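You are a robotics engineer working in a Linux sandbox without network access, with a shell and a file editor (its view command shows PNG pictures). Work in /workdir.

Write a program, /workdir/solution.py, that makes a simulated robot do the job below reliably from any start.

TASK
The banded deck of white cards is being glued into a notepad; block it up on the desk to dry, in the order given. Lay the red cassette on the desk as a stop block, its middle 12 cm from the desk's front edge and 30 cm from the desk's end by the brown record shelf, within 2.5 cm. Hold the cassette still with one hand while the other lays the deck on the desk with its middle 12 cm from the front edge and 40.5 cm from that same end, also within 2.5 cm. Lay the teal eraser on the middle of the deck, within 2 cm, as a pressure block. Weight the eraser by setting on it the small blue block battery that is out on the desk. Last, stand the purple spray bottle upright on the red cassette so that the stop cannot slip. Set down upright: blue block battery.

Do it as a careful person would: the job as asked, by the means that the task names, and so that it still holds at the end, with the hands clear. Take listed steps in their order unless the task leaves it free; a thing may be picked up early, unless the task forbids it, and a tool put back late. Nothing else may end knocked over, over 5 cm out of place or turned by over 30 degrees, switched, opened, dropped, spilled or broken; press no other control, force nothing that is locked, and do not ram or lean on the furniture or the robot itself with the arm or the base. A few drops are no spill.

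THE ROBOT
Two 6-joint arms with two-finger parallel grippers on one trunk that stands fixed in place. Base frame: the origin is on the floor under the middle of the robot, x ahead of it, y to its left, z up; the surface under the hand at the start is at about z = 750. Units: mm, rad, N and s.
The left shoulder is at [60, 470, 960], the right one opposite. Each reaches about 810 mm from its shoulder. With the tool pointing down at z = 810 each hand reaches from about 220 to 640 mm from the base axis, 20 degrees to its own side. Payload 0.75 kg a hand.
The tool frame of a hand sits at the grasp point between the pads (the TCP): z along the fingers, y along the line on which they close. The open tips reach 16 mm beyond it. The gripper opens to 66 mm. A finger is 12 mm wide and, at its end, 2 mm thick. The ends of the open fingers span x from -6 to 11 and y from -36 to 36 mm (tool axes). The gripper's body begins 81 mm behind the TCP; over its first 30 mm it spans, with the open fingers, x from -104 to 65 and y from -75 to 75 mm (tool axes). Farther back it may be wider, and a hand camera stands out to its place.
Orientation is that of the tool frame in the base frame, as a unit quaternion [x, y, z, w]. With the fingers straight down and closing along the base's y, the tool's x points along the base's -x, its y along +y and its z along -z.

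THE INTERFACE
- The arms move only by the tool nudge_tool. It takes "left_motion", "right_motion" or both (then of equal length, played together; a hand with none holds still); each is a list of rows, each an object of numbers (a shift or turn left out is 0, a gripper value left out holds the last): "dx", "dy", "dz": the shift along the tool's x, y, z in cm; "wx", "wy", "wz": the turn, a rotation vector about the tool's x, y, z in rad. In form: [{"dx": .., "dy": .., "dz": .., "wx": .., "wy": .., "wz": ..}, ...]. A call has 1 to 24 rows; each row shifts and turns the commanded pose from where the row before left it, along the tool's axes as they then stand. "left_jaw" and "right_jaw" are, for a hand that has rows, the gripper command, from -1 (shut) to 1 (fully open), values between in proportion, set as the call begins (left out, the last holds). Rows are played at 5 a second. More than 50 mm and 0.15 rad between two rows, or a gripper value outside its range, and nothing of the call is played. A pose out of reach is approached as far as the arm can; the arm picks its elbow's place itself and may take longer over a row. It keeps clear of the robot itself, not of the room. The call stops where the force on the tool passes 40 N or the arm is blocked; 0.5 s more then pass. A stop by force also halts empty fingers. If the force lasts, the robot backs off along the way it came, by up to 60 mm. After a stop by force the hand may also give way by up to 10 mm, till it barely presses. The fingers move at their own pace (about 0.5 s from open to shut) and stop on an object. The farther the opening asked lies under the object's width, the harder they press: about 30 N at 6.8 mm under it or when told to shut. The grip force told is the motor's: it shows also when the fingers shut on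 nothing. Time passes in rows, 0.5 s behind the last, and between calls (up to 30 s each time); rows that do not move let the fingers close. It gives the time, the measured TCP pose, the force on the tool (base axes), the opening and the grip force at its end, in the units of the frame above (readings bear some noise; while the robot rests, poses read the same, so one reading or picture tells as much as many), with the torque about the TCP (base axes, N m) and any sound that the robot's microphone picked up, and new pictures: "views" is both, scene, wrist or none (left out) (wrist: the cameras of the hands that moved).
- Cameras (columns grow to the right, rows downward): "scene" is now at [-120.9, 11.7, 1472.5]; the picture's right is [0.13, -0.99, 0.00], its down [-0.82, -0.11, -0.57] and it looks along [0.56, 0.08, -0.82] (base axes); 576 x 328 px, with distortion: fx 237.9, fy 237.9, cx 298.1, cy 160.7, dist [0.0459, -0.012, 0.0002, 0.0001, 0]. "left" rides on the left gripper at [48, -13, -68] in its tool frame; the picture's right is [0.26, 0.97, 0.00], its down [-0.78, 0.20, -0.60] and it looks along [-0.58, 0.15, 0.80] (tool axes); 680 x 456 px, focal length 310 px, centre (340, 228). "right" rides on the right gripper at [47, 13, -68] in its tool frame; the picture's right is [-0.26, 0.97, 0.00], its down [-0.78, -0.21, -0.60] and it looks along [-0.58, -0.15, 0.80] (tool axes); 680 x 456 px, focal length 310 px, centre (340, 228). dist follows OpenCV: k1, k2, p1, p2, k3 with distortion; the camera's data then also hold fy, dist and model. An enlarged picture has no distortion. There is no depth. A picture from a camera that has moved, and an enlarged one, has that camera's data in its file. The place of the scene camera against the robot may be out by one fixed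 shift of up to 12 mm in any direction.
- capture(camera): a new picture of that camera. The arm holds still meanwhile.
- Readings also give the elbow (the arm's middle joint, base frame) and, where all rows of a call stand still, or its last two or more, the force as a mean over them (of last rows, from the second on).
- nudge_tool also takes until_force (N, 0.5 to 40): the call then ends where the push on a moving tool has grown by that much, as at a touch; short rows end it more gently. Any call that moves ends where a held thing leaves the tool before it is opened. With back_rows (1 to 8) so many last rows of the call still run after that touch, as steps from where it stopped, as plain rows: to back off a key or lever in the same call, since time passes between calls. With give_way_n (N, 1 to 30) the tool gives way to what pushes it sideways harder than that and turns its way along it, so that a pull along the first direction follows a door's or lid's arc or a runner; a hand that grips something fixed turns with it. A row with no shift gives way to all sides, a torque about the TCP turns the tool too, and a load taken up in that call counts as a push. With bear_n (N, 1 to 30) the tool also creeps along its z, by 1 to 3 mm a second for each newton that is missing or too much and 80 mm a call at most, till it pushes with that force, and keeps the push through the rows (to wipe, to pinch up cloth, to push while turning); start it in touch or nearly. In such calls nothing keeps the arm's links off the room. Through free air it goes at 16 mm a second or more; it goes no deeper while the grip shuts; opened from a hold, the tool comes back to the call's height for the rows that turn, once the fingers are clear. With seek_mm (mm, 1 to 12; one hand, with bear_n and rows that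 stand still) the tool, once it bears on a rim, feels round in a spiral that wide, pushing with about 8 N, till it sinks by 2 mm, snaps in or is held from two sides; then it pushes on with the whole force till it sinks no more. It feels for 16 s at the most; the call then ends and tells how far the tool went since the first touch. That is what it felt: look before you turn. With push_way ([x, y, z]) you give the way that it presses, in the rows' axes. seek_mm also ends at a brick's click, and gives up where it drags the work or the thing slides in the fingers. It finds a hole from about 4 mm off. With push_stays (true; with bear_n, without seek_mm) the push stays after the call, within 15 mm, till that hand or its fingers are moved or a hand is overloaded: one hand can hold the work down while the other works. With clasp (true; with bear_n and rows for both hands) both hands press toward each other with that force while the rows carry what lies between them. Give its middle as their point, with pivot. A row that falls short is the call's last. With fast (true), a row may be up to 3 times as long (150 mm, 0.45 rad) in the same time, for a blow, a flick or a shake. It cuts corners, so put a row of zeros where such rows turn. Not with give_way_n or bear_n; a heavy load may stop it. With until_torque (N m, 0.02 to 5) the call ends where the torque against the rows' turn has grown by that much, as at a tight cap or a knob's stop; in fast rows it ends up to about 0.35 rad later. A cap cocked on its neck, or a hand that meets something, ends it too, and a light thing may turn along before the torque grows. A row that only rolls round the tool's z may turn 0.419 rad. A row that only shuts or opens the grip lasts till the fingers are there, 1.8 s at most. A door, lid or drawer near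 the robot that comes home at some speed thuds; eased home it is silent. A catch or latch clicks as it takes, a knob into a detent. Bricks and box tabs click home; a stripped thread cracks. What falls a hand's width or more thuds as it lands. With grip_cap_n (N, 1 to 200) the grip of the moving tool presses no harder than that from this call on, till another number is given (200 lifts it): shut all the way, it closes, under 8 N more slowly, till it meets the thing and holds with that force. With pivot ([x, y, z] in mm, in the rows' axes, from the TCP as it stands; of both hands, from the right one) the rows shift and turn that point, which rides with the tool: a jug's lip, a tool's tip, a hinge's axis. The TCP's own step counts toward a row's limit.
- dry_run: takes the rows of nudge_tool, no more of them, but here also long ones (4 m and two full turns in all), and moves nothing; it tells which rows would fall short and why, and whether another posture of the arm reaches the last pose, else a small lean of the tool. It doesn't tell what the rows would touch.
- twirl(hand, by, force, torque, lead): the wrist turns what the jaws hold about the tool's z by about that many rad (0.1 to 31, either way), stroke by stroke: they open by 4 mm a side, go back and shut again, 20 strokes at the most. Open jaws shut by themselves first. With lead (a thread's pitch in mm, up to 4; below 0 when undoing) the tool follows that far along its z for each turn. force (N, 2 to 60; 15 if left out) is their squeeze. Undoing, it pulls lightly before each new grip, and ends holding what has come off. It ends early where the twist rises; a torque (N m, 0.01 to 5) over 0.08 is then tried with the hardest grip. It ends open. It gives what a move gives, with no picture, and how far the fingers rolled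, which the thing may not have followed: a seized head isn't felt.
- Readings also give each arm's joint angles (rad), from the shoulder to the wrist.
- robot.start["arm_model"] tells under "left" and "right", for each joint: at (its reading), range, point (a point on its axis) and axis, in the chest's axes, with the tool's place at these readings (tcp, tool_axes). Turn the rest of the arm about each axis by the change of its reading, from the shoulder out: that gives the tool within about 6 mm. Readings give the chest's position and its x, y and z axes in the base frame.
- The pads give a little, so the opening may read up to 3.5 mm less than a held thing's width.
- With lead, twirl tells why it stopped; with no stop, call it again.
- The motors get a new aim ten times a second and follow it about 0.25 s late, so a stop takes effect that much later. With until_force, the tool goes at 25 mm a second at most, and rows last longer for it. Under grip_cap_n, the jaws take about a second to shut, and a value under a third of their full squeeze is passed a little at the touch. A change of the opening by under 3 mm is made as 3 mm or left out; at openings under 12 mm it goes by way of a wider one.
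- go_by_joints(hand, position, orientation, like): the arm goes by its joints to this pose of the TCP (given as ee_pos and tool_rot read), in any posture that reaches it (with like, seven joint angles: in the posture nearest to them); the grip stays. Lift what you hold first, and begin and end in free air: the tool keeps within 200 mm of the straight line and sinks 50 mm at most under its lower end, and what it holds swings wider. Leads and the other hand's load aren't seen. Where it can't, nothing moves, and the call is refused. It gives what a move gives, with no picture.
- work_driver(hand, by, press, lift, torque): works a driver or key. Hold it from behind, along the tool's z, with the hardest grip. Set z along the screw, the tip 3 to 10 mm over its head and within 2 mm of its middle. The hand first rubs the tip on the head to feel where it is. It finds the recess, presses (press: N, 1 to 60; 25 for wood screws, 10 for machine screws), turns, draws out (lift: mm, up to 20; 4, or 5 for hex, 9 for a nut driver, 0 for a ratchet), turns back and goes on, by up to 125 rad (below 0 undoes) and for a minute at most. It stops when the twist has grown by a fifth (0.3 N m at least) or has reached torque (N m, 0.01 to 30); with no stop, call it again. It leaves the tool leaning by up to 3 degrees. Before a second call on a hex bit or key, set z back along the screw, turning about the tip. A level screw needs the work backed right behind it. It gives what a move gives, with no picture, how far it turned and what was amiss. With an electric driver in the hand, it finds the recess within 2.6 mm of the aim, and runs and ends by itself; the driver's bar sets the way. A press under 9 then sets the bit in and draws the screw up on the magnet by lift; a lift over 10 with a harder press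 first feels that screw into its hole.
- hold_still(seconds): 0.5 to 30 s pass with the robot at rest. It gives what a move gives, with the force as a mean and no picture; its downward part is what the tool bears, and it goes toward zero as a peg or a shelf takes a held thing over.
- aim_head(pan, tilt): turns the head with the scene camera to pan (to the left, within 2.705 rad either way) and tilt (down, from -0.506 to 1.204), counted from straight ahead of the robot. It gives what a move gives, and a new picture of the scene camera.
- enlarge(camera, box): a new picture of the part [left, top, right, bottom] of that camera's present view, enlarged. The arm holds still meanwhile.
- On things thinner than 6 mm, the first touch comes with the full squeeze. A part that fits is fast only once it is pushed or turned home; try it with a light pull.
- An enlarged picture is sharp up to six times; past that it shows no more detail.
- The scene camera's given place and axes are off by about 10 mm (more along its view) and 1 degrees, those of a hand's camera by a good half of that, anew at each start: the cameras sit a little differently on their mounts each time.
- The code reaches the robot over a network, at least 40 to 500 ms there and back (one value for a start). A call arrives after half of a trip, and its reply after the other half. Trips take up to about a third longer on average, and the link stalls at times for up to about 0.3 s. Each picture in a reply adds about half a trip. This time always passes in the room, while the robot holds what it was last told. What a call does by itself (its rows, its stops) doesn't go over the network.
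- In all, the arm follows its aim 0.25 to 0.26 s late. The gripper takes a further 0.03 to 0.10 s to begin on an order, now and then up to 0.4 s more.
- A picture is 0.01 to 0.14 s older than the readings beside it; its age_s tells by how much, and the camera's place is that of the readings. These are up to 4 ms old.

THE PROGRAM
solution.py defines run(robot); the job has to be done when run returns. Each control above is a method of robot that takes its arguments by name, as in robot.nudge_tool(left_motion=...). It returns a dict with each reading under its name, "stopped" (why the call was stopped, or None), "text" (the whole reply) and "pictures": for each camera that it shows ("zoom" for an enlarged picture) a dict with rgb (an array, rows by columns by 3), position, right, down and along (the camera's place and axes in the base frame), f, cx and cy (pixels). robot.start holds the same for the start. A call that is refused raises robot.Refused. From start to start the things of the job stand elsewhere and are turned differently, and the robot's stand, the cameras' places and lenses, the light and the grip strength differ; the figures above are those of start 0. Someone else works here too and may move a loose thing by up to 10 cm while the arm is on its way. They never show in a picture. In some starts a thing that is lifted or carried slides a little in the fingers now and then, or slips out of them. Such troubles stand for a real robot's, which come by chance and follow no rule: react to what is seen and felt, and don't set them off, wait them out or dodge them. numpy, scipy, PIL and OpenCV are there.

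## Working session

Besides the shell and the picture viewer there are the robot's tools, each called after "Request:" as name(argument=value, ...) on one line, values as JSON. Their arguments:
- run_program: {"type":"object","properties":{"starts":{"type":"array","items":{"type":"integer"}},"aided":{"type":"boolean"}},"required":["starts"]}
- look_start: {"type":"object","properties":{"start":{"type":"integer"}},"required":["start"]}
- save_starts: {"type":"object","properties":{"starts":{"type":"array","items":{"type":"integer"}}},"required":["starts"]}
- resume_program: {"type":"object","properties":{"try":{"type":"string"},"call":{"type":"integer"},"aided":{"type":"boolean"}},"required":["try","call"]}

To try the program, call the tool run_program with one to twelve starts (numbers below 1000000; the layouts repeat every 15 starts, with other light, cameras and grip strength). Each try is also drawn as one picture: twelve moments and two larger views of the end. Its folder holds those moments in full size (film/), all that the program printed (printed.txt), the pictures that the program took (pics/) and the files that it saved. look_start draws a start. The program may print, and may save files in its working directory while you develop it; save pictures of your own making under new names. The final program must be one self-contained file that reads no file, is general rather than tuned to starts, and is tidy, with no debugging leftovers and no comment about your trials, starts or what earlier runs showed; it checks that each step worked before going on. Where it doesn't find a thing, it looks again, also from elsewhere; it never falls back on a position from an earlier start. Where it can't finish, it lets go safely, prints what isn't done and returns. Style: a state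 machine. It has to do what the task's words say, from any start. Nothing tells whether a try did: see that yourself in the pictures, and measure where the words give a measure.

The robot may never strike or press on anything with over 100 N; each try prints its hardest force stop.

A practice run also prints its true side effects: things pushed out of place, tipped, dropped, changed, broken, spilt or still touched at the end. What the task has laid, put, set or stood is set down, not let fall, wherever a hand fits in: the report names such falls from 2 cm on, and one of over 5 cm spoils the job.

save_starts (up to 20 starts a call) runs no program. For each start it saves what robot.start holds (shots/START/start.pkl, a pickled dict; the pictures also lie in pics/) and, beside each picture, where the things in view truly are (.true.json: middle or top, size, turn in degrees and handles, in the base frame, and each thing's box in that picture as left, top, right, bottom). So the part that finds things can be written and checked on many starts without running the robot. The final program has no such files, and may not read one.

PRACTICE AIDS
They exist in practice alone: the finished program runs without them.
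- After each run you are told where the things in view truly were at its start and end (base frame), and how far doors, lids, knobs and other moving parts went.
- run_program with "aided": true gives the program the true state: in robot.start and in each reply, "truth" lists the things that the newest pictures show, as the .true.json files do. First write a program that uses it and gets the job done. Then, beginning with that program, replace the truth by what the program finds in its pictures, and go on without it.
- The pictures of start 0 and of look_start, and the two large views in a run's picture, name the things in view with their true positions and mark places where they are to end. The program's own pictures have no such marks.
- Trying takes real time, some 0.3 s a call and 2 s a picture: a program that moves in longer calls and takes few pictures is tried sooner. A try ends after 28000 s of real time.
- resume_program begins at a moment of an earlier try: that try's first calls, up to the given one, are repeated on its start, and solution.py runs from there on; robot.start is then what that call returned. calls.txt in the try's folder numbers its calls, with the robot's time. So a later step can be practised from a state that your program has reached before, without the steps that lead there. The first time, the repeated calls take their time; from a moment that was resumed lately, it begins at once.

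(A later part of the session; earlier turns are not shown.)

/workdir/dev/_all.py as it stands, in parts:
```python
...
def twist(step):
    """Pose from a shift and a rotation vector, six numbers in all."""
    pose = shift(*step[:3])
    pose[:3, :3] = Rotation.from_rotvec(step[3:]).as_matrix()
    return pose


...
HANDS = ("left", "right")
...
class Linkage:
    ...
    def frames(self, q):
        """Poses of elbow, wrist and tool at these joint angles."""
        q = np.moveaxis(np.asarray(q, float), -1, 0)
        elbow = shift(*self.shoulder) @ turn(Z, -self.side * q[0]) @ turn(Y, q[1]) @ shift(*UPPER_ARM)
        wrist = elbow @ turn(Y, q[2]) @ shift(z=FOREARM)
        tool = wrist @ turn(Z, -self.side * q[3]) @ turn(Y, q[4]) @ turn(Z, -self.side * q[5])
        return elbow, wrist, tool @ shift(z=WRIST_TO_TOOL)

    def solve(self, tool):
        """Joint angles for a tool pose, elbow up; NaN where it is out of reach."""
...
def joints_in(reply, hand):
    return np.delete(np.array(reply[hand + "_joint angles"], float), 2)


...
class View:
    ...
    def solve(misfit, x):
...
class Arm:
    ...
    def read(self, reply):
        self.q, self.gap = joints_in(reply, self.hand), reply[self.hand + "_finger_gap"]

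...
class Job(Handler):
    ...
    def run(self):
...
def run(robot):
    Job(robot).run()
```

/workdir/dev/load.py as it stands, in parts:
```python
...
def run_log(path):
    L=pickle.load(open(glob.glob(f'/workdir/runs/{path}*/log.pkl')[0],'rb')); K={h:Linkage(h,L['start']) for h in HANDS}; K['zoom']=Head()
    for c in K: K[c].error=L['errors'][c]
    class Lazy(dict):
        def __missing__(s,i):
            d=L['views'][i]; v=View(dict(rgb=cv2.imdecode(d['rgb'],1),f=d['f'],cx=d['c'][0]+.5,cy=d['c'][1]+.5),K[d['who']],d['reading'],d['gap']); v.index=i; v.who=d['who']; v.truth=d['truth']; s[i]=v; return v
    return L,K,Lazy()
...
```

View /workdir/runs/007_start7/film.png

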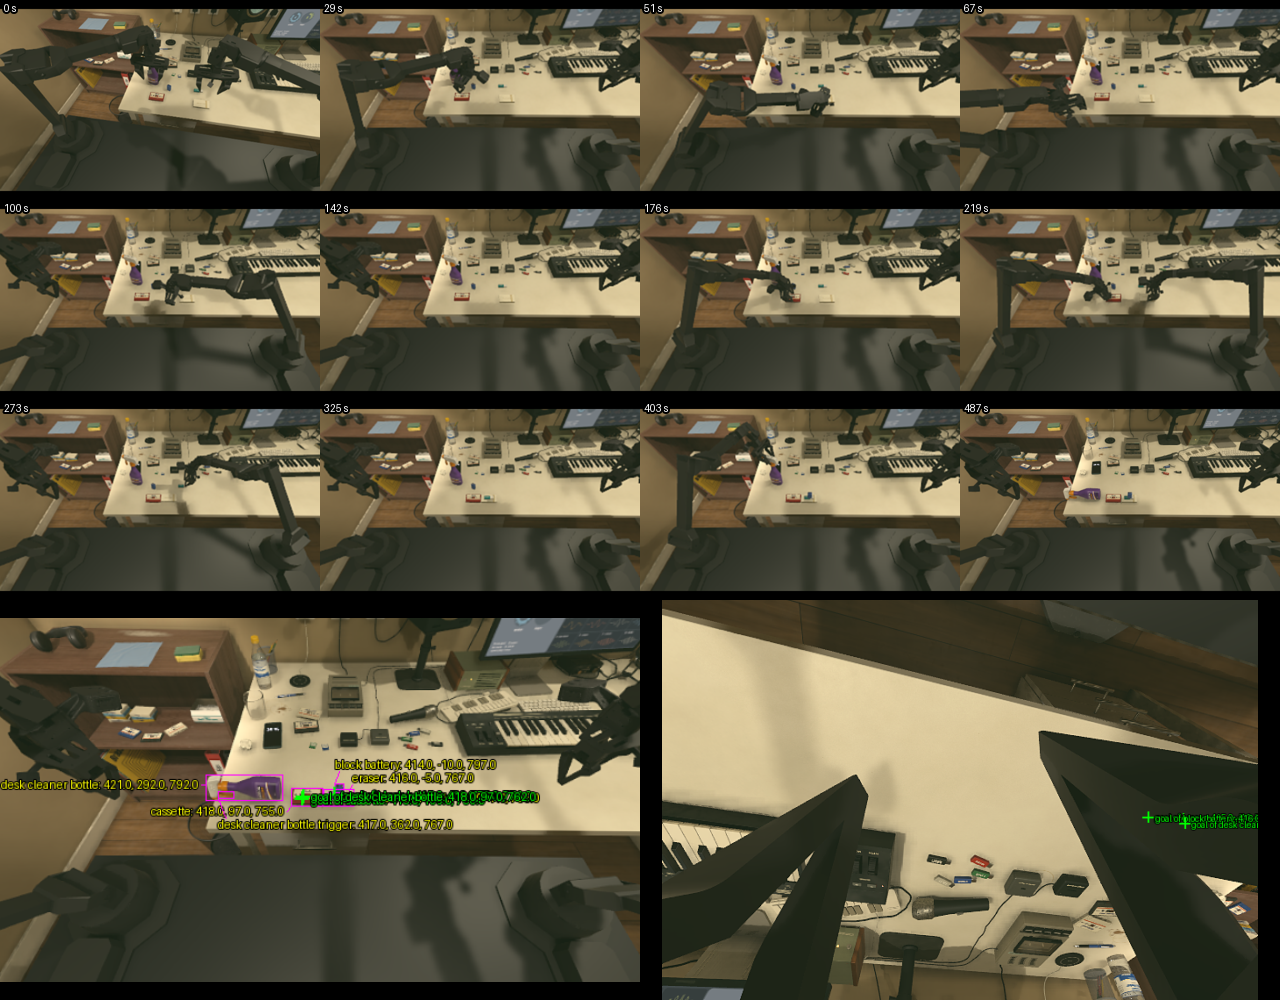

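```bash
cd /workdir && sed -n '/calibrated/,/PLAN deck/p' runs/007_start13/dbg.txt | grep -v "    find\|view " | cut -c1-200 | head -60
```

```text
 125.7 #46 calibrated 18 [133, 581, 494] 8.0s
 125.7 #46     [ 9.9 -2.8 13.6 -1.3  0.3  0.2]
 125.7 #46     [-2.6 -0.1 -0.2  6.7  0.7 -0.2  0.2  0.2  1.7 -5.4 -2.4  0.5 -0.7 -0.6]
 125.7 #46     [ 0.2  0.3 -0.5  0.2 -1.1 -3.  -0.2  0.9 -6.3  4.  -1.   0.2 -0.3 -0.3]
 125.7 #46 corner True 202.0 348.0 750.0 true [195.0, 350.0]
 125.7 #46 search cassette [17] True (275.6 146.8 749.8 y-89.5 t0.0) true(277.0 150.0 750 y-90 t0) sup 0.89 shown 1.00
 125.7 #46 search deck [17] True (258.3 -131.7 749.9 y-89.4 t0.0) true(258.0 -129.0 750 y-90 t0) sup 0.67 shown 1.00
 125.7 #46 search eraser [17] True (416.2 -122.6 750.0 y-92.1 t0.0) true(418.0 -121.0 750 y-90 t0) sup 0.85 shown 1.00
 125.7 #46 search battery [17] True (394.8 61.8 750.0 y-153.5 t0.0) true(395.0 64.0 750 y44 t0) sup 0.75 shown 1.00
 125.7 #46 search bottle [17] True (410.7 240.6 750.1 y-173.0 t0.0) true(412.5 245.2 750 y-175 t0) sup 0.75 shown 1.00
 125.7 #46 corner True 201.0 348.0 748.0 true [195.0, 350.0]
 125.7 #46 PLAN cassette right (275.7 137.7 762.5 y90.5 t30.0) -> (321.0 38.9 762.7 y90.0 t30.0) 64
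 140.0 #47   gap right 66.0 66.0 (248.4 -447.4 1080.1 y-148.4 t1.9)
 148.4 #49   travel right (275.8 125.6 853.6 y90.5 t30.0) err [  3.4  -2.7 -10.9] q [1.15 0.82 1.09 0.28 0.8  2.61] gap 66.0
 149.7 #51 refit cassette [19] True (276.0 149.3 746.3 y-89.8 t0.0) true(277.0 150.0 750 y-90 t0) sup 0.90 shown 1.00
 151.8 #52   glide right (276.1 125.7 786.1 y90.2 t30.0) err [-2.9 -0.3 -0.8] [ 0.  -0.1  0.4] dq [ 5. -3.  8. -1. -5. 11.] F [1.7, 4.6, 4.0] gap 66.0
 152.9 #53 refit cassette [20] True (276.3 149.5 746.4 y-89.7 t0.0) true(277.0 150.0 750 y-90 t0) sup 0.82 shown 0.82
 152.9 #53 refit cassette [19, 20] True (276.2 149.4 746.3 y-89.8 t0.0) true(277.0 150.0 750 y-90 t0) sup 0.91 shown 1.83
 152.9 #53 PICK_UP cassette
 155.6 #54   glide right (287.7 131.2 776.8 y90.2 t32.1) err [2.6 0.6 1.5] [-0.  -0.   0.1] dq [ -3.   6. -18.  -5.  12.   6.] F [-14.4, -23.5, 3.8] gap 66.0
 157.1 #55   glide right (287.7 131.2 776.8 y90.2 t32.1) err [-1.8 -1.8 -6.6] [ 0.3 -0.3  0.3] dq [ 1.  6. 10.  5. -7. -4.] F [14.5, 24.6, -6.5] gap 66.0
 158.5 #56   glide right (287.7 131.2 776.8 y90.2 t32.1) err [-0.1 -0.5 -0.5] [ 0.3 -0.2  0.1] dq [-1.  4. -7.  0. 10.  1.] F [-2.7, -2.9, -6.3] gap 66.0
 160.1 #57   glide right (285.2 137.0 766.6 y90.2 t32.1) err [2.  2.3 6.9] [-0.5  0.9 -0.7] dq [ -1. -12.   5.   5. -10. -13.] F [-12.4, -24.5, 4.9] gap 66.0
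 161.6 #58   glide right (285.2 137.0 766.6 y90.2 t32.1) err [-0.5  0.5  0.5] [-0.1 -0.1  0.1] dq [ 2. -0. -2. -4.  0.  7.] F [-10.7, -22.7, 5.1] gap 66.0
 163.2 #59   glide right (276.7 137.0 766.6 y90.2 t32.1) err [ 5.  -0.5  0.2] [-0.7  0.1  0. ] dq [-5.  1. -3. -7. -6.  2.] F [15.9, 23.5, -3.8] gap 66.0
 166.2 #60 TRULY MOVED cassette [277.0, 150.0, 755.0] -90.0 -> [268.0, 158.0, 755.0] -92.0 0
 166.2 #60   glide right (270.2 140.2 760.9 y90.2 t30.0) err [-1.4  3.   9.1] [0.2 0.7 0.6] dq [  1. -13.  -2.  10.   6.   6.] F [6.6, 11.1, -0.2] gap 66.0
 167.9 #61 TRULY MOVED cassette [268.0, 158.0, 755.0] -92.0 -> [245.0, 159.0, 755.0] -95.0 0
 167.9 #61   gap right 0 0.0 (265.9 143.3 770.7 y90.2 t30.4)
 167.9 #61 RECOVER after missed the cassette
 167.9 #61 LET_GO
 170.6 #63 TRULY MOVED cassette [245.0, 159.0, 755.0] -95.0 -> [269.0, 159.0, 755.0] -93.0 0
 170.6 #63   gap right 66.0 66.0 (266.1 143.8 770.5 y90.5 t30.6)
 172.7 #64 TRULY MOVED cassette [269.0, 159.0, 755.0] -93.0 -> [269.0, 147.0, 755.0] -95.0 0
 172.7 #64   glide right (266.4 118.3 813.5 y90.5 t30.6) err [ -2.7  -4.  -18.9] [ 0.6 -1.6  0.2] dq [ 2. 31. -1. -2.  1. -0.] F [8.3, 22.0, -7.4] gap 66.0
 172.7 #64 RELEASE_HOLD
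 181.2 #67   travel right (250.0 -450.0 1080.0 y-151.4 t0.0) err [-3.3 -4.4  3.1] q [ 0.04 -0.58  2.01  0.04  1.71 -0.39] gap 66.0
 181.2 #68 PLAN cassette right (276.2 140.3 760.9 y90.2 t30.0) -> (321.0 38.9 762.7 y90.0 t30.0) 64
 182.7 #69   gap right 66.0 66.0 (246.1 -454.8 1083.1 y-151.9 t2.2)
 191.2 #71   travel right (276.3 128.1 852.1 y90.2 t30.0) err [  0.1  -5.  -16.6] q [1.16 0.83 1.09 0.28 0.79 2.61] gap 66.0
 192.5 #73 refit cassette [25] True (268.9 146.0 746.3 y-94.5 t0.0) true(269.0 147.0 750 y-95 t0) sup 0.90 shown 1.00
 194.6 #74   glide right (267.1 122.4 786.1 y85.5 t30.0) err [-0.1  0.9  1. ] [ 0.3 -0.1 -0. ] dq [ -1.   3. -10.   4.  11.  -4.] F [2.3, 3.9, 4.3] gap 66.0
 195.7 #75 refit cassette [26] True (269.0 146.0 746.6 y-94.5 t0.0) true(269.0 147.0 750 y-95 t0) sup 0.84 shown 0.87
 195.7 #75 refit cassette [25, 26] True (269.0 145.9 746.5 y-94.5 t0.1) true(269.0 147.0 750 y-95 t0) sup 0.91 shown 1.87
 195.7 #75 PICK_UP cassette
 198.4 #76   glide right (279.0 126.9 777.0 y85.5 t32.1) err [-0.3 -0.1 -1.4] [-0.1 -0.1  0.3] dq [ 1.  1.  2. -2. -3.  6.] F [-12.3, -20.8, 4.1] gap 66.0
 199.9 #77   glide right (279.0 126.9 777.0 y85.5 t32.1) err [ 0.5 -0.6 -0.9] [-0.  -0.1  0.2] dq [-1.  1. -0. -2.  1.  3.] F [2.8, 6.7, -1.1] gap 66.0
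 201.3 #78   glide right (279.0 126.9 777.0 y85.5 t32.1) err [ 0.3  0.1 -2.2] [-0.3  0.2  0.1] dq [  1.   1.   6.   0. -12.  -0.] F [12.8, 22.4, -6.3] gap 66.0
 202.9 #79   glide right (276.9 132.9 766.9 y85.5 t32.1) err [-2.3  0.9  3.1] [ 0.4  0.2 -0.3] dq [ 2. -5.  1.  7.  5. -6.] F [-11.0, -22.2, 4.4] gap 66.0
 204.4 #80   glide right (276.9 132.9 766.9 y85.5 t32.1) err [2.7 0.7 1.3] [-0.4  0.3 -0.1] dq [-2. -0. -4. -4. -4.  2.] F [-3.4, -6.5, 4.1] gap 66.0
 205.8 #81   glide right (276.9 132.9 766.9 y85.5 t32.1) err [ 1.4 -0.3 -0.2] [-0.  -0.1 -0.2] dq [-2.  2. -4. -2.  3. -3.] F [4.0, 4.0, 4.9] gap 66.0
 207.6 #82   glide right (268.4 133.6 766.9 y85.5 t32.1) err [ 6.1 -2.2  0.3] [-0.2  0.2  0.1] dq [-11.  -1.   2.   5.  -0. -11.] F [12.3, 18.0, -4.3] gap 66.0
 210.7 #83 TRULY MOVED cassette [269.0, 147.0, 755.0] -95.0 -> [260.0, 149.0, 755.0] -95.0 0
 210.7 #83   glide right (262.3 137.4 761.2 y85.5 t29.9) err [-4.3  1.  -0.1] [ 0.1 -0.2  0.2] dq [ 8. -0.  0. -5.  2. 15.] F [7.3, 15.7, -4.5] gap 66.0
 212.1 #84   gap right 0 62.4 (255.5 139.3 761.3 y85.4 t29.9)
 214.2 #85   glide right (255.5 139.3 782.7 y85.4 t29.9) err [ -3.1  -4.8 -14.1] [ 0.4 -1.6  0.2] dq [ 2. 21.  1. -3.  8.  4.] F [5.9, 13.4, -10.0] gap 62.4
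 215.2 #86 load cassette [-0.  -0.3 -0.6  0.3  0.4 -0.1] (252.6 143.6 754.4 y-94.3 t1.3) true(253.0 144.0 756 y-95 t2) gap 62.4
 218.3 #87   travel right (321.4 39.0 783.3 y89.9 t29.6) err [0.  1.2 4.6] q [1.   0.74 1.47 0.55 0.57 2.2 ] gap 62.4
 219.4 #88 load cassette [-0.1 -0.3 -0.6  0.6  0.2 -0.1] (320.6 48.8 772.0 y-90.2 t0.1) true(320.0 49.0 775 y-90 t0) gap 62.4
 219.4 #88 SET_DOWN
```

```bash
cd /workdir && cat > dev/servo.py <<'P'
exec(open('/workdir/dev/load.py').read())
def jac(K,q):
    T=K.frames(q)[2]; J=[]
    for i in range(6):
        d=np.zeros(6); d[i]=1e-5; T2=K.frames(q+d)[2]
        J.append(np.r_[(T2[:3,3]-T[:3,3])/1e-5/1000, Rotation.from_matrix(T2[:3,:3]@T[:3,:3].T).as_rotvec()/1e-5])
    return np.array(J).T
def series(run,hand):
    L,K,V=run_log(run); K=K[hand]; st=L['start']; q0=joints_in(st,hand)
    C=K.frames(q0)[2]; out=[]; prevq=q0
    for n,(name,kw,r) in enumerate(L['nudges']):
        rows=kw.get(hand+'_motion') or []
        path=[K.solve(C)]
        for row in rows:
            C=C@twist(np.array([row.get(k,0) for k in('dx','dy','dz','wx','wy','wz')])*[10,10,10,1,1,1]); path.append(K.solve(C))
        q=joints_in(r,hand)
        if rows and ('bear_n' in kw or r['stopped']): out.append(dict(n=n,brk=True))
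        w=np.r_[r[hand+'_ft_force'],r[hand+'_torque']]
        out.append(dict(n=n,t=r['t'],c=K.solve(C),path=np.array(path),q=q,tau=jac(K,q).T@w,moved=any(rows),own=bool(rows),gap=r[hand+'_finger_gap'],w=w))
    return out,K
P
cat > /tmp/a.py <<'P'
exec(open('/workdir/dev/servo.py').read())
S,K=series('007_start13','right')
for s in S:
    if s.get('brk'): break
    if s['own'] and s['n']>25: print(s['n'],s['moved'],'q',s['q'].round(2),'c-q',((s['c']-s['q'])*1000).round(0),'tau',s['tau'].round(2))
P
python3 /tmp/a.py
```

```text
26 False q [ 0.38  0.37  1.58  0.37  1.18 -0.76] c-q [  6.  13.  -7. -10.  -4.   0.] tau [ 0.73  0.88  4.42 -0.57  3.02  0.02]
27 True q [ 0.56 -0.15  2.2   0.3   1.03 -0.34] c-q [  8.  -9.   6. -12.  -8.  15.] tau [-0.8   0.11 -3.94  0.14 -2.26 -0.  ]
28 False q [ 0.57 -0.15  2.2   0.3   1.03 -0.34] c-q [  6.  -9.   6. -12.  -6.  15.] tau [-0.83 -0.03 -3.68  0.03 -2.05 -0.08]
29 True q [ 0.9  -0.51  2.62 -0.64  0.64 -1.42] c-q [  5.  -5.   8.  -3.  -2. -12.] tau [ 0.15 -0.14 -3.42 -0.43 -1.43  0.14]
30 True q [ 0.92 -0.52  2.64 -0.68  0.63 -1.46] c-q [  1.  -2.   4.   7.   1. -13.] tau [ 0.32 -0.5  -4.04 -0.58 -1.61  0.08]
31 False q [ 0.92 -0.52  2.64 -0.68  0.63 -1.46] c-q [  1.  -2.   4.   9.   1. -13.] tau [ 0.56 -0.3  -3.74 -0.48 -1.65  0.03]
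32 True q [ 0.76  0.73  1.26 -0.4   0.61 -2.54] c-q [ -2.   4.   9. -14. -10.  10.] tau [-0.3   0.71  5.04  0.36  2.97 -0.01]
33 False q [ 0.76  0.73  1.26 -0.4   0.61 -2.54] c-q [ -2.   4.   9. -14. -10.  10.] tau [-0.2   0.7   4.5   0.3   2.65 -0.04]
34 True q [ 1.13  0.47  1.71 -0.44  0.88 -0.33] c-q [  3. -25.   9.   6.  -2.  -4.] tau [ 0.3   1.23 -2.83 -0.19 -2.53  0.04]
35 False q [ 1.13  0.47  1.71 -0.44  0.88 -0.33] c-q [  3. -25.   9.   6.  -2.  -4.] tau [ 0.27  1.35 -2.52 -0.19 -2.38  0.03]
36 True q [0.79 0.82 1.03 0.15 1.03 0.53] c-q [-1.  6.  6. -2. -9.  8.] tau [ 1.43  2.68  6.66 -0.12  4.53 -0.12]
37 False q [0.79 0.82 1.03 0.15 1.03 0.53] c-q [ 0.  6.  8. -2. -9.  8.] tau [ 1.47  2.03  5.93 -0.    4.19 -0.04]
38 True q [ 0.89  0.93  0.8  -0.09  1.64 -1.54] c-q [ 5.  4.  8. -4. -5. -7.] tau [-0.33  3.28  6.91  0.27  5.29  0.03]
39 True q [ 0.92  0.96  0.74 -0.15  1.8  -2.1 ] c-q [ 3.  4. 11.  1. -4.  3.] tau [-0.89  2.61  6.17  0.04  5.04  0.05]
40 False q [ 0.92  0.96  0.74 -0.15  1.8  -2.1 ] c-q [ 3.  4. 11.  1. -4.  3.] tau [-1.02  2.6   5.88 -0.03  4.72  0.05]
41 True q [ 0.13  0.75  0.9   0.04  1.91 -1.82] c-q [  1. -44.  23.  -8.  -4.  12.] tau [ 0.13 -0.8  -5.63  0.03 -5.03 -0.01]
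42 False q [ 0.13  0.75  0.91  0.04  1.91 -1.82] c-q [  1. -43.  21.  -8.  -4.  11.] tau [ 0.07 -0.95 -5.58 -0.02 -4.83 -0.  ]
43 True q [ 0.11 -0.58  2.02  0.    1.68 -0.39] c-q [ 27. -12.   5. -18.   2.  28.] tau [-0.46  0.15 -3.22 -0.41 -1.44 -0.05]
44 False q [ 0.11 -0.59  2.02  0.    1.68 -0.39] c-q [ 25.  -9.  -1. -16.   4.  28.] tau [-0.2   0.45 -1.14 -0.15 -0.83 -0.02]
45 True q [0.98 0.58 1.26 0.23 0.95 2.09] c-q [  3.  15. -13.   3.  -6.   7.] tau [ 0.49  1.3   5.31 -0.44  3.84 -0.13]
46 True q [1.15 0.82 1.09 0.28 0.8  2.61] c-q [ 6.  9. -3.  9. -3.  8.] tau [ 0.33  0.42  3.08 -0.32  2.51 -0.14]
47 False q [1.15 0.82 1.09 0.28 0.8  2.61] c-q [ 6.  9. -3.  8. -3.  8.] tau [-0.11  0.58  2.97 -0.38  2.31 -0.1 ]
48 True q [1.16 0.91 1.13 0.34 0.65 2.56] c-q [ 3. 11.  2. 10.  1. -2.] tau [ 0.13 -3.01 -2.59  0.16 -0.78 -0.08]
49 False q [1.16 0.91 1.13 0.34 0.65 2.56] c-q [ 3. 10.  2. 10.  1. -2.] tau [-0.   -2.45 -0.8  -0.02  0.25 -0.08]
50 True q [1.07 1.07 0.85 0.55 0.94 2.37] c-q [ 0.  5.  7. 13. -5. -6.] tau [ 3.09  2.22  5.86 -0.4   4.71 -0.07]
51 True q [1.08 1.07 0.88 0.56 0.92 2.36] c-q [  6. -31.   9.   8.  -4.  -2.] tau [-2.91 -0.89 -5.41  0.07 -4.76 -0.04]
52 True q [1.08 1.07 0.86 0.55 0.94 2.36] c-q [  1. -35.   5.   7.  -8.  -3.] tau [ 0.76  4.37  2.89 -0.34  0.65  0.05]
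53 True q [1.08 1.09 0.83 0.55 0.92 2.36] c-q [ 8.  8. -2.  2. -4. 11.] tau [ 1.86  1.71  5.51 -0.42  4.62  0.01]
54 True q [1.09 1.1  0.82 0.54 0.93 2.38] c-q [6. 8. 1. 7. 2. 3.] tau [ 1.18  1.2   4.77 -0.38  4.03  0.04]
55 True q [1.09 1.08 0.86 0.54 0.9  2.38] c-q [ 11. -22.  14.  14.   3.   2.] tau [-4.21 -2.78 -6.37 -0.1  -5.04 -0.14]
56 True q [1.18 0.99 1.03 0.34 0.66 2.58] c-q [10. -9. 13.  5. -1. -7.] tau [-1.74 -2.25 -3.78  0.26 -2.26  0.16]
57 False q [1.18 0.99 1.03 0.34 0.67 2.58] c-q [ 6. -7. 13.  7. -8. -2.] tau [-0.22 -0.54 -0.39  0.12 -0.34  0.1 ]
58 False q [1.18 0.99 1.03 0.34 0.67 2.58] c-q [ 6. -7. 13.  7. -8. -2.] tau [-0.38 -0.82 -0.65  0.13 -0.46  0.11]
59 False q [1.18 0.99 1.03 0.33 0.66 2.58] c-q [ 5. -7. 11.  9. -1. -0.] tau [-0.85 -0.71 -1.01 -0.06 -0.87  0.01]
60 True q [1.17 0.85 1.2  0.35 0.66 2.55] c-q [ -3. -37.  10.  10.   5.   0.] tau [-0.36  0.64 -4.9   0.21 -3.67 -0.05]
61 True q [ 0.32 -0.24  1.82  0.11  1.47  0.31] c-q [  9. -15.  11. -15.   4.   7.] tau [-0.04 -0.19 -4.15  0.38 -2.98  0.05]
62 True q [ 0.04 -0.58  2.01  0.04  1.71 -0.39] c-q [ 25.  -5.   2. -20.   5.  20.] tau [ 0.23 -0.25 -3.48  0.4  -2.23  0.03]
63 False q [ 0.04 -0.58  2.01  0.04  1.71 -0.39] c-q [ 27.  -5.   2. -20.   2.  23.] tau [ 0.18  0.17 -2.27  0.3  -1.9   0.02]
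64 True q [0.94 0.57 1.26 0.23 0.97 2.03] c-q [ 10.  11. -12.   1.  -2.  13.] tau [ 0.88  1.63  5.64 -0.36  3.98 -0.1 ]
65 True q [1.16 0.83 1.09 0.28 0.79 2.61] c-q [ 4. 11. -9.  9. -2.  5.] tau [ 0.24  1.02  4.43 -0.43  3.35 -0.13]
66 False q [1.16 0.83 1.09 0.28 0.79 2.61] c-q [ 4. 11. -8.  9. -2.  5.] tau [ 0.75  0.59  3.93 -0.22  3.09 -0.05]
67 True q [1.18 0.88 1.18 0.28 0.61 2.69] c-q [  7.   8.  14.   5. -12.   8.] tau [-0.36 -3.12 -2.61 -0.03 -0.81 -0.14]
68 False q [1.18 0.88 1.18 0.28 0.61 2.69] c-q [  7.   8.  14.   5. -12.   8.] tau [ 0.04 -3.17 -2.62  0.01 -0.78 -0.16]
69 True q [1.1  1.   1.   0.55 0.82 2.43] c-q [-1.  4.  6. 13. -7. -5.] tau [ 2.65  1.51  5.39 -0.41  3.94 -0.08]
70 True q [1.1  1.   1.   0.55 0.83 2.43] c-q [ -0. -13.   7.  14.  -7.  -8.] tau [ 0.01 -0.33 -1.45  0.15 -0.88 -0.06]
71 True q [1.1  1.   1.   0.55 0.81 2.42] c-q [  5. -29.   5.  14.  -1.  -8.] tau [-2.52 -0.39 -5.07  0.15 -4.06 -0.03]
72 True q [1.11 1.03 0.96 0.55 0.83 2.43] c-q [ 3.  6.  1.  7. -1. -2.] tau [ 1.74  1.65  5.47 -0.41  4.06  0.02]
73 True q [1.1  1.03 0.95 0.54 0.82 2.44] c-q [-1.  6.  5. 11. -3. -3.] tau [ 0.78 -0.95  0.98  0.16  1.48  0.03]
74 True q [1.1  1.04 0.95 0.54 0.83 2.43] c-q [ 7.  4. 21. 14.  0. -0.] tau [-1.63 -4.44 -3.57  0.   -1.7  -0.16]
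75 True q [1.11 1.02 0.99 0.55 0.8  2.43] c-q [ 18. -25.  17.   8.  -4.  12.] tau [-3.41 -1.31 -4.83 -0.1  -3.81 -0.09]
76 True q [1.21 0.97 1.1  0.25 0.6  2.74] c-q [ 11. -22.  10.   9.  -0.   0.] tau [-1.25 -0.45 -3.79  0.01 -2.58 -0.01]
77 False q [1.21 0.97 1.1  0.26 0.6  2.73] c-q [  8. -22.  10.   2.  -0.   7.] tau [-0.9  -3.3  -5.53  0.01 -3.16 -0.12]
78 True q [1.22 0.95 1.1  0.24 0.64 2.75] c-q [  6. -42.   8.   6.  -2.   3.] tau [-1.06  3.2  -1.43 -0.07 -2.17  0.05]
79 False q [1.22 0.95 1.1  0.24 0.64 2.75] c-q [  6. -40.   8.   6.  -2.   3.] tau [-1.04  2.47 -1.63 -0.08 -2.1   0.04]
80 True q [1.   0.74 1.47 0.55 0.57 2.2 ] c-q [  1. -32.  13.  14.  -6.  -9.] tau [-0.95  1.57 -4.15  0.18 -2.71 -0.09]
81 False q [1.   0.74 1.47 0.55 0.57 2.2 ] c-q [  1. -32.  11.  14.  -6.  -9.] tau [-0.34  1.45 -4.05  0.3  -2.51 -0.08]
82 True q [1.   0.76 1.47 0.58 0.54 2.17] c-q [  0.  10.  -2.  13.  -9. -12.] tau [ 1.35 -0.07  4.2  -0.38  2.85 -0.09]
83 True q [1.   0.78 1.46 0.59 0.54 2.16] c-q [-1.  8.  7.  8.  0. -6.] tau [ 0.12 -1.28  0.42  0.09  0.37  0.08]
84 True q [1.   0.78 1.47 0.58 0.55 2.16] c-q [  1. -13.  13.   8.  -4.  -3.] tau [ 0.2   0.38 -0.55  0.02 -0.62 -0.03]
85 True q [1.   0.78 1.47 0.6  0.54 2.15] c-q [  8.  10.   2.   6. -13.  -0.] tau [ 0.59 -0.67  2.94 -0.24  1.99 -0.01]
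```

```bash
cd /workdir && cat > /tmp/a.py <<'P'
exec(open('/workdir/dev/servo.py').read())
for run in('007_start13','007_start7','007_start3'):
  for hand in HANDS:
    S,K=series(run,hand); D=[]
    for s in S:
        if s.get('brk'): break
        if s['own'] and s['gap']>65: D.append(s)
    e=np.array([(s['c']-s['q'])*1000 for s in D]); q=np.array([s['q'] for s in D]); w=np.array([s['w'] for s in D])
    def jw(q):
        p=K.frames(q)[1][:3,3]; return np.array([(K.frames(q+np.eye(6)[i]*1e-5)[1][:3,3]-p)/1e-2 for i in range(3)])
    tw=np.array([jw(a)@b[:3] for a,b in zip(q,w)]); tt=np.array([s['tau'] for s in D])
    out=[]
    for j in range(3):
        g=np.c_[np.ones(len(q)),np.sin(q[:,1]+.2),np.sin(q[:,1]+q[:,2])]
        for t in (tw[:,j],tt[:,j]):
            A=np.c_[t,g]; x=np.linalg.lstsq(A,e[:,j],rcond=None)[0]; out.append('k%.1f r%.1f/%.1f'%(x[0],(A@x-e[:,j]).std(),e[:,j].std()))
    print(run,hand,len(D),out)
P
python3 /tmp/a.py
```

```text
007_start13 left 24 ['k-11.8 r4.0/6.2', 'k-3.3 r4.6/6.2', 'k-6.5 r2.6/12.0', 'k-3.2 r9.5/12.0', 'k-3.1 r5.1/6.7', 'k-1.4 r5.0/6.7']
007_start13 right 52 ['k-6.3 r4.5/7.4', 'k-1.8 r5.1/7.4', 'k-7.1 r3.4/15.7', 'k0.6 r15.6/15.7', 'k-3.5 r6.4/7.8', 'k-1.3 r6.0/7.8']
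007_start7 left 34 ['k-0.3 r3.8/5.3', 'k0.8 r3.8/5.3', 'k-6.9 r4.0/16.7', 'k-3.2 r15.8/16.7', 'k-3.2 r3.6/6.2', 'k-1.4 r3.5/6.2']
007_start7 right 29 ['k-3.3 r5.0/6.7', 'k-1.1 r5.2/6.7', 'k-6.0 r3.1/11.1', 'k-2.6 r10.0/11.1', 'k-4.0 r4.9/7.4', 'k-1.8 r5.2/7.4']
007_start3 left 36 ['k-4.6 r3.8/6.3', 'k0.9 r4.0/6.3', 'k-6.8 r3.2/16.0', 'k2.0 r15.6/16.0', 'k-3.8 r4.3/7.3', 'k-1.3 r4.7/7.3']
007_start3 right 31 ['k-0.8 r4.7/6.2', 'k-1.3 r4.6/6.2', 'k-6.0 r3.2/11.5', 'k-4.3 r9.9/11.5', 'k-2.7 r2.7/5.2', 'k-1.2 r3.0/5.2']
```

```bash
cd /workdir && cat >> dev/servo.py <<'P'
def series2(run,hand):
    L,K,V=run_log(run); K=K[hand]; st=L['start']; q0=joints_in(st,hand)
    C=np.eye(4); out=[]
    for n,(name,kw,r) in enumerate(L['nudges']):
        rows=kw.get(hand+'_motion') or []
        if rows and ('bear_n' in kw or r['stopped']): break
        path=[C]
        for row in rows:
            C=C@twist(np.array([row.get(k,0) for k in('dx','dy','dz','wx','wy','wz')])*[10,10,10,1,1,1]); path.append(C)
        if rows: out.append(dict(n=n,t=r['t'],C=C,path=np.array(path),q=joints_in(r,hand),moved=any(rows),gap=r[hand+'_finger_gap'],w=np.r_[r[hand+'_ft_force'],r[hand+'_torque']]))
    return out,K,K.frames(q0)[2]
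def jw(K,q,back=0):
    f=lambda q:(K.frames(q)[1])[:3,3]
    p=f(q); return np.array([(f(q+np.eye(6)[i]*1e-5)-p)/1e-2 for i in range(3)])
P
cat > /tmp/a.py <<'P'
exec(open('/workdir/dev/servo.py').read())
for run in('007_start13','007_start7','007_start3'):
  for hand in HANDS:
    D,K,T0=series2(run,hand); D=[d for d in D if d['gap']>65]
    q=np.array([s['q'] for s in D]); w=np.array([s['w'] for s in D]); C=np.array([s['C'] for s in D])
    tw=np.array([jw(K,a)@b[:3] for a,b in zip(q,w)])
    ax=np.array([jac(K,a)[3:,3:].T@b[3:] for a,b in zip(q,w)])
    t=np.c_[tw,ax]
    g2=np.sin(q[:,1]+.2); g3=np.sin(q[:,1]+q[:,2])
    def res(x):
        e=(K.solve(T0@twist(x[:6]*[1,1,1,1e-3,1e-3,1e-3])@C)-q)*1000
        m=t*x[6:12]; m[:,1]+=x[12]*g2+x[13]*g3; m[:,2]+=x[14]*g3
        return (e-m)
    r=least_squares(lambda x:res(x).ravel(),np.zeros(15)); x=r.x
    print(run,hand,len(D),'off',x[:6].round(1),'k',x[6:12].round(1),'g',x[12:].round(1),'res',res(x).std(0).round(1),'tstd',t.std(0).round(2))
P
python3 /tmp/a.py
```

```text
007_start13 left 24 off [  0.6   0.4  -9.2  13.5 -16.6   0.1] k [ -6.2  -7.4  -3.2 -13.9  -1.5 -44.1] g [-18.4 -15.2  -5.7] res [2.5 3.3 5.  4.9 2.5 4.4] tstd [0.32 2.14 1.57 0.09 0.28 0.07]
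007_start13 right 52 off [ -1.1  -0.5 -10.  -16.3 -14.7   0.3] k [ -5.4  -6.9  -3.6  -6.9  -3.  -59.3] g [-15.  -10.2  -3.9] res [2.6 3.  5.6 3.4 4.1 5.1] tstd [0.56 2.36 1.46 0.11 0.32 0.07]
007_start7 left 34 off [  0.4   0.6  -7.9  14.6 -13.5  -0.3] k [ -3.1  -6.9  -3.3   4.7  -8.5 -59.2] g [-17.9  -9.3  -3.9] res [2.6 3.9 3.7 4.  4.  5.4] tstd [0.31 2.36 1.52 0.08 0.37 0.06]
007_start7 right 29 off [ -0.6  -0.5  -8.9 -17.9 -12.2   2.7] k [ -4.1  -6.3  -3.4 -17.5  -9.3 -17.4] g [-12.5 -12.7  -6.7] res [1.6 2.7 4.1 3.1 4.  4.3] tstd [0.49 2.19 1.71 0.11 0.29 0.07]
007_start3 left 36 off [-0.2  0.5 -5.6 14.2 -9.  -2.4] k [ -4.8  -6.7  -3.7 -15.5 -10.  -43.8] g [-13.9  -6.   -4.9] res [3.  3.3 3.1 3.  3.2 4.6] tstd [0.37 2.37 1.64 0.11 0.32 0.06]
007_start3 right 31 off [  0.3   0.4  -7.4 -14.2 -12.9   2.2] k [ -4.2  -6.2  -3.  -24.9 -10.6 -23.6] g [-11.5  -9.9   0.1] res [2.3 3.  2.6 2.9 2.7 4.2] tstd [0.33 2.08 1.4  0.09 0.32 0.06]
```

```bash
cd /workdir && cat > /tmp/a.py <<'P'
exec(open('/workdir/dev/servo.py').read())
# friction band per joint against posture, from the force readings and from the dead-reckoned command
for run in('007_start13','007_start7','007_start3'):
  for hand in HANDS:
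    D,K,T0=series2(run,hand); D=[d for d in D if d['gap']>65]
    q=np.array([s['q'] for s in D]); w=np.array([s['w'] for s in D]); C=np.array([s['C'] for s in D])
    tw=np.array([jw(K,a)@b[:3] for a,b in zip(q,w)])
    g2=np.sin(q[:,1]+.2); g3=np.sin(q[:,1]+q[:,2])
    def lastdir(x):
        out=[]
        for d in D:
            p=K.solve(T0@twist(x[:6]*[1,1,1,1e-3,1e-3,1e-3])@d['path']); 
            out.append((p[-1]-p[max(0,len(p)-6)])*1000)
        return np.array(out)
    x0=np.r_[0,0,-8,14*K.side,-13,0]
    ld=lastdir(x0); sg=np.sign(ld); ok=(np.abs(ld)>[12,45,25,15,15,20])
    def res(x):
        e=(K.solve(T0@twist(x[:6]*[1,1,1,1e-3,1e-3,1e-3])@C)-q)*1000
        m=sg*x[6:12]; m[:,1]+=x[12]*g2+x[13]*g3+sg[:,1]*x[15]*(g2+.7*g3); m[:,2]+=x[14]*g3
        return (e-m)*ok
    r=least_squares(lambda x:np.r_[res(x).ravel(),(x[:6]-x0)*.2],np.r_[x0,np.zeros(10)]); x=r.x
    print(run,hand,'n',ok.sum(0),'off',x[:6].round(0),'band',x[6:12].round(1),'+',x[15].round(1),'g',x[12:15].round(1),'res',np.sqrt((res(x)**2).sum(0)/ok.sum(0)).round(1))
    if hand=='right' and run.endswith('13'):
        for i in range(len(D)):
            print('   ',D[i]['n'],'load %.2f'%(g2[i]+.7*g3[i]),'ld',ld[i,:3].round(0),'tau',tw[i].round(1),'e',((K.solve(T0@twist(x[:6]*[1,1,1,1e-3,1e-3,1e-3])@C[i])-q[i])*1000).round(0), 'dq',((q[i]-q[i-1])*1000).round(0)[:3])
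P
python3 /tmp/a.py
```

```text
007_start13 left n [ 8  8  9  7 10 12] off [  0.   0. -10.  16. -20.   1.] band [2.8 0.9 9.3 5.1 2.5 3.6] + 15.8 g [-21.1 -20.5  -8.6] res [1.6 1.5 3.7 4.1 2.6 4.5]
007_start13 right n [23 16 24 16 25 25] off [ -1.  -1. -10. -17. -14.   1.] band [ 3.9 16.   6.6  2.1  1.4  4.7] + 1.6 g [-19.8  -8.5  -2.8] res [3.2 4.7 4.8 3.5 4.  4.8]
    2 load 1.32 ld [0. 0. 0.] tau [0.  0.3 0.5] e [ -1. -16.  -4.  -3.   0.  -1.] dq [-269. -506.   14.]
    3 load 0.33 ld [ -93. -108.   97.] tau [ 0.3  2.2 -1.4] e [ -1. -12.  -1.  -3.   1.  -9.] dq [ -862. -1032.   907.]
    25 load 1.19 ld [ 36. 112. -53.] tau [-0.3 -2.4  1.6] e [  1.  -0. -14.   2.  -2.  -7.] dq [ 303.  937. -440.]
    26 load 1.19 ld [0. 0. 0.] tau [-0.3 -2.   1.5] e [  1.  -0. -13.   2.  -2.  -7.] dq [ 0.  0. -1.]
    27 load 0.67 ld [  75. -206.  252.] tau [-0.2  2.3 -1.8] e [  1. -23.   3.  -3.  -9.   5.] dq [ 183. -515.  619.]
    28 load 0.67 ld [0. 0. 0.] tau [-0.4  2.  -1.7] e [ -1. -23.   3.  -3.  -7.   5.] dq [2. 0. 0.]
    29 load 0.30 ld [ 58. -61.  73.] tau [-0.3  1.5 -1.8] e [ -0. -19.   6.  -7.  -9.  -9.] dq [ 335. -361.  424.]
    30 load 0.28 ld [ 10. -11.  13.] tau [-0.2  1.3 -2.2] e [ -4. -15.   3.   3.  -6. -10.] dq [ 14. -14.  16.]
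    31 load 0.28 ld [0. 0. 0.] tau [-0.1  1.4 -2. ] e [ -4. -15.   3.   5.  -6. -10.] dq [0. 0. 0.]
    32 load 1.44 ld [ -18.  137. -153.] tau [ 0.4 -2.2  2.1] e [ -5. -11.   1.  -7.  -9.   4.] dq [ -160.  1252. -1379.]
    33 load 1.44 ld [0. 0. 0.] tau [ 0.4 -1.9  1.9] e [ -5. -11.   1.  -7.  -9.   4.] dq [0. 0. 0.]
    34 load 1.20 ld [ 30. -21.  35.] tau [-0.5  3.6 -0.5] e [  0. -41.   5.  -0.  -2.  -2.] dq [ 371. -259.  447.]
    35 load 1.20 ld [0. 0. 0.] tau [-0.5  3.6 -0.3] e [  0. -41.   5.  -0.  -2.  -2.] dq [0. 0. 0.]
    36 load 1.53 ld [-33.  35. -68.] tau [ 0.7 -1.8  2.2] e [-3. -9. -4.  1. -6.  6.] dq [-335.  348. -679.]
    37 load 1.53 ld [0. 0. 0.] tau [ 0.8 -2.1  1.8] e [-2. -9. -2.  1. -6.  6.] dq [-1.  0. -2.]
    38 load 1.60 ld [ 26.  31. -60.] tau [ 0.2 -2.   1.6] e [  2. -10.  -5.  -4.  -1.  -9.] dq [  97.  115. -221.]
    39 load 1.61 ld [  4.   5. -10.] tau [-0.1 -2.4  1.2] e [ 0. -9. -3. -0.  1.  1.] dq [ 27.  29. -60.]
    40 load 1.61 ld [0. 0. 0.] tau [-0.3 -2.1  1.2] e [ 0. -9. -3. -0.  1.  1.] dq [0. 0. 0.]
    41 load 1.51 ld [-96. -27.  20.] tau [ 0.3  4.2 -0.6] e [ -5. -53.  13.   6.  -1.   7.] dq [-786. -213.  159.]
    42 load 1.51 ld [0. 0. 0.] tau [ 0.2  3.9 -0.8] e [ -5. -52.  11.   6.  -1.   6.] dq [ 0. -1.  2.]
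    43 load 0.32 ld [   1. -138.  116.] tau [-0.5  1.6 -1.8] e [ -0. -24.   6.  -1.  -3.   5.] dq [  -21. -1332.  1113.]
    44 load 0.32 ld [0. 0. 0.] tau [-0.2  1.3 -0.3] e [ -2. -21.  -0.   1.  -1.   5.] dq [ 2. -3.  6.]
    45 load 1.38 ld [ 197.  266. -179.] tau [-0.3 -2.5  1.5] e [  1.  -1. -19.   1.  -5.   7.] dq [ 866. 1162. -768.]
    46 load 1.51 ld [ 30.  40. -27.] tau [-0.3 -2.   0.6] e [  4.  -7. -10.   2.  -1.  10.] dq [ 176.  246. -170.]
    47 load 1.51 ld [0. 0. 0.] tau [-0.6 -1.7  0.7] e [  4.  -7. -10.   1.  -1.  10.] dq [0. 0. 0.]
    48 load 1.52 ld [ 4. 69. 25.] tau [ 0.1 -2.2 -1.7] e [-0. -4. -6.  2.  3.  0.] dq [ 9. 86. 47.]
    49 load 1.52 ld [0. 0. 0.] tau [-0.2 -2.7 -1. ] e [-0. -5. -6.  2.  3.  0.] dq [0. 1. 0.]
    50 load 1.61 ld [ -25.   58. -102.] tau [ 0.8 -1.9  1.7] e [-3. -9. -5.  7. -1. -3.] dq [ -88.  159. -286.]
    51 load 1.61 ld [  9. -36.  31.] tau [-0.6  3.2 -1.3] e [  3. -45.  -2.   2.  -0.   1.] dq [ 4.  0. 28.]
    52 load 1.61 ld [ -7.  -6. -22.] tau [0.6 3.7 2.2] e [ -2. -49.  -7.   1.  -4.  -0.] dq [ -2.  -2. -17.]
    53 load 1.62 ld [ 16.  66. -40.] tau [-0.3 -2.4  1.4] e [  5.  -6. -14.  -4.   1.  13.] dq [  9.  23. -32.]
    54 load 1.62 ld [ 1. 12. -5.] tau [-0.6 -2.4  1.1] e [  3.  -6. -12.   0.   7.   6.] dq [ 3. 12. -7.]
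    55 load 1.61 ld [ 11. -49.  54.] tau [-1.9  1.6 -2. ] e [  8. -36.   2.   7.   6.   5.] dq [  6. -19.  40.]
    56 load 1.56 ld [ 18. -12.  28.] tau [-1.  -0.1 -1.6] e [  7. -24.   4.  -3.   2.  -4.] dq [ 85. -94. 173.]
    59 load 1.56 ld [0. 0. 0.] tau [-0.5  0.1 -0.2] e [  2. -22.   2.   1.   2.   3.] dq [ 5. -2.  2.]
    60 load 1.49 ld [ -14. -121.  122.] tau [ 0.5  4.2 -1.3] e [ -6. -53.   3.   2.   6.   3.] dq [ -17. -133.  169.]
    61 load 0.66 ld [-249. -306.  177.] tau [ 0.3  2.8 -1.2] e [ -5. -29.  10.  -2.   2.  -6.] dq [ -847. -1094.   611.]
    62 load 0.33 ld [-50. -58.  33.] tau [ 0.3  2.  -1.3] e [ -3. -15.   3.  -3.   1.  -4.] dq [-279. -335.  194.]
    63 load 0.33 ld [0. 0. 0.] tau [ 0.3  2.1 -0.4] e [ -1. -15.   3.  -3.  -2.  -1.] dq [-2.  0.  0.]
    64 load 1.37 ld [ 210.  264. -175.] tau [ 0.  -2.3  1.7] e [  7.  -5. -18.  -0.  -1.  12.] dq [ 899. 1143. -744.]
    65 load 1.52 ld [ 30.  37. -25.] tau [-0.5 -2.3  1.1] e [  2.  -5. -16.   2.  -0.   6.] dq [ 220.  267. -178.]
    66 load 1.52 ld [0. 0. 0.] tau [ 0.  -2.4  0.9] e [  2.  -5. -15.   2.  -0.   6.] dq [ 0.  0. -1.]
    67 load 1.50 ld [21. 36. 74.] tau [-0.3 -2.3 -1.8] e [  3.  -8.   6.  -4. -11.  11.] dq [26. 47. 96.]
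    68 load 1.50 ld [0. 0. 0.] tau [-0.  -2.3 -1.8] e [  3.  -8.   6.  -4. -11.  11.] dq [0. 0. 0.]
    69 load 1.57 ld [-26.  42. -66.] tau [ 0.8 -2.   1.9] e [ -4. -11.  -4.   6.  -4.  -3.] dq [ -85.  117. -182.]
    70 load 1.57 ld [ -1. -17.  -1.] tau [ 0.3  0.5 -0.6] e [ -3. -28.  -3.   8.  -5.  -5.] dq [-2.  0. -2.]
    71 load 1.57 ld [  7. -16.   4.] tau [-0.7  3.2 -1.5] e [  1. -44.  -5.   7.   1.  -5.] dq [2. 0. 6.]
    72 load 1.58 ld [  7.  67. -51.] tau [-0.1 -2.   1.8] e [-0. -9. -9. -0.  2.  1.] dq [  9.  32. -46.]
    73 load 1.58 ld [-8.  5. -1.] tau [ 0.1 -2.2 -0.2] e [-4. -9. -6.  4.  0. -1.] dq [-4.  5. -5.]
    74 load 1.58 ld [ 8.  0. 16.] tau [-1.  -2.9 -2. ] e [  4. -11.  10.   7.   3.   3.] dq [0. 2. 0.]
    75 load 1.57 ld [ 15. -25.  27.] tau [-1.7  1.9 -1.6] e [ 15. -39.   7.   0.  -2.  15.] dq [  5. -16.  33.]
    76 load 1.54 ld [20. -6. 15.] tau [-0.7  2.1 -1.3] e [  8. -37.   2.  -0.   2.   4.] dq [102. -52. 114.]
007_start7 left n [11  9 15 12 14 16] off [  1.   1.  -9.  16. -16.   1.] band [2.1 6.8 6.3 2.  4.4 4.6] + 10.0 g [-20.7 -16.5  -4.7] res [2.8 2.3 3.1 2.2 3.7 4.4]
007_start7 right n [13  9  9 11 12 15] off [ -1.  -0. -10. -20. -14.   2.] band [2.5 3.  8.8 2.6 4.8 2.6] + 13.2 g [-14.5 -18.6  -9.5] res [1.6 2.2 3.9 4.1 2.9 4.9]
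007_start3 left n [14 10 15 11 15 18] off [-0.  1. -6. 14. -9. -2.] band [3.9 7.6 7.  3.5 4.3 5.2] + 10.4 g [-19.6  -9.4  -5.5] res [2.6 1.7 3.4 2.7 2.8 3.4]
007_start3 right n [13  8  9  9 14 14] off [ -0.   1.  -8. -16. -14.   2.] band [2.3 8.  6.5 3.1 4.  2.4] + 7.1 g [-16.9 -11.8  -3.8] res [1.3 0.7 2.  2.2 3.1 4.1]
```

```bash
cd /workdir && cat > /tmp/a.py <<'P'
exec(open('/workdir/dev/servo.py').read())
runs=sys.argv[1:]
data=[]
for run in runs:
  for hand in HANDS:
    D,K,T0=series2(run,hand); L=run_log(run)[0]; data.append((run,hand,D,K,joints_in(L['start'],hand)))
def terms(K,q):
    e,w,t=K.frames(q); az=-K.side*q[...,0]
    return np.sin(q[...,1]+.2),np.sin(q[...,1]+q[...,2]),t[...,0,2]*np.cos(az)+t[...,1,2]*np.sin(az)
def model(x,K,q):
    g2,g3,g5=terms(K,q); z=0*g2
    sag=np.stack([z,x[0]*g2+x[1]*g3+x[2]*g5,x[3]*g3+x[4]*g5,z,x[5]*g5,z],-1)
    band=np.stack([z+x[6],x[7]+x[8]*abs(g2+.7*g3+.3*g5),x[9]+x[10]*g3,z+x[11],z+x[12],z+x[13]],-1)
    return sag/1000,band/1000
def sim(x,d):
    run,hand,D,K,q0=d; C0=K.frames(q0+model(x,K,q0)[0])[2]; q=q0; R=[]
    for s in D:
        p=K.solve(C0@s['path']); sag,band=model(x,K,p)
        for c,a,b in zip(p,sag,band): q=np.clip(q,c-a-b,c-a+b)
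        if s['moved'] and s['gap']>65: R.append((s['q']-q)*1000)
        q=s['q']
    return np.nan_to_num(np.array(R))
x0=np.array([-18,-12,0,-5,0,0,3,7.5,9.5,7,0,3,3,4.])
r=least_squares(lambda x:np.concatenate([sim(x,d).ravel() for d in data]),x0,loss='soft_l1',f_scale=3,diff_step=1e-2,max_nfev=15); print(r.x.round(1))
for d in data:
    R=sim(r.x,d); x=least_squares(lambda x:np.r_[sim(x,d).ravel(),(x-r.x)*.3],r.x,loss='soft_l1',f_scale=3,diff_step=1e-2,max_nfev=8).x
    print(d[0],d[1],len(R),'mean',R.mean(0).round(1),'sd',R.std(0).round(1),'own',x.round(1),sim(x,d).std(0).round(1))
P
python3 /tmp/a.py 007_start13 007_start7 007_start3
```

```text
[-22.1  -5.4  -5.5  -5.3   0.9  -3.3   2.9  17.2   0.5   4.2   2.5   2.1   2.6   4.3]
007_start13 left 14 mean [-0.3 -0.8  2.4 -1.6 -0.2 -1.8] sd [2.9 4.3 5.1 4.6 2.5 5.5] own [-23.8 -11.4  -2.9  -3.7  -8.    0.2   3.1  13.1   4.8   6.4   2.1   3.    2.6   4. ] [1.9 2.7 4.2 4.4 1.8 4.5]
007_start13 right 36 mean [-2.3  1.7 -1.9 -1.2 -0.1 -2.3] sd [3.2 6.2 5.8 3.3 4.6 5.1] own [-23.8  -4.1  -1.4  -5.1   1.6  -1.1   4.2  25.1  -5.2   4.1   3.2   1.8   0.6   5.2] [3.  5.6 5.9 3.3 4.1 5. ]
007_start7 left 22 mean [-0.1  0.7 -0.2 -1.1  1.6  0.2] sd [2.6 2.9 2.8 4.6 3.1 5.7] own [-26.1  -4.   -2.8  -4.9   2.7  -9.1   2.   17.5   1.4   3.3   2.3   1.3   2.7   5.1] [2.4 2.5 2.6 4.4 3.  5.8]
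007_start7 right 17 mean [-0.5  2.5 -3.6 -1.9  2.9  0.5] sd [2.3 2.4 4.6 3.9 3.5 5.4] own [-24.5  -3.1  -2.5  -6.8   9.8 -14.4   2.7  23.7  -5.    6.2  -1.2   2.6   2.2   2.4] [2.2 2.6 4.7 3.8 3.5 5.1]
007_start3 left 24 mean [-1.4  1.3  1.5  1.4 -1.9 -1.5] sd [2.4 3.  3.2 2.7 3.5 3.8] own [-24.2  -5.2  -6.   -5.   -0.4  -2.8   2.9  16.8   1.8   9.5  -2.2   3.6   3.2   4.5] [2.4 2.7 3.2 2.5 3.5 3.9]
007_start3 right 18 mean [ 2.5  2.4 -0.   0.  -1.   2.1] sd [2.6 3.5 2.9 3.  3.3 5.7] own [-19.4  -3.3  -5.3  -6.1  -4.8   1.2   2.6  14.2   1.9   3.3   3.1   1.7   2.9   3.5] [2.8 2.7 2.3 3.2 3.6 5.5]
```

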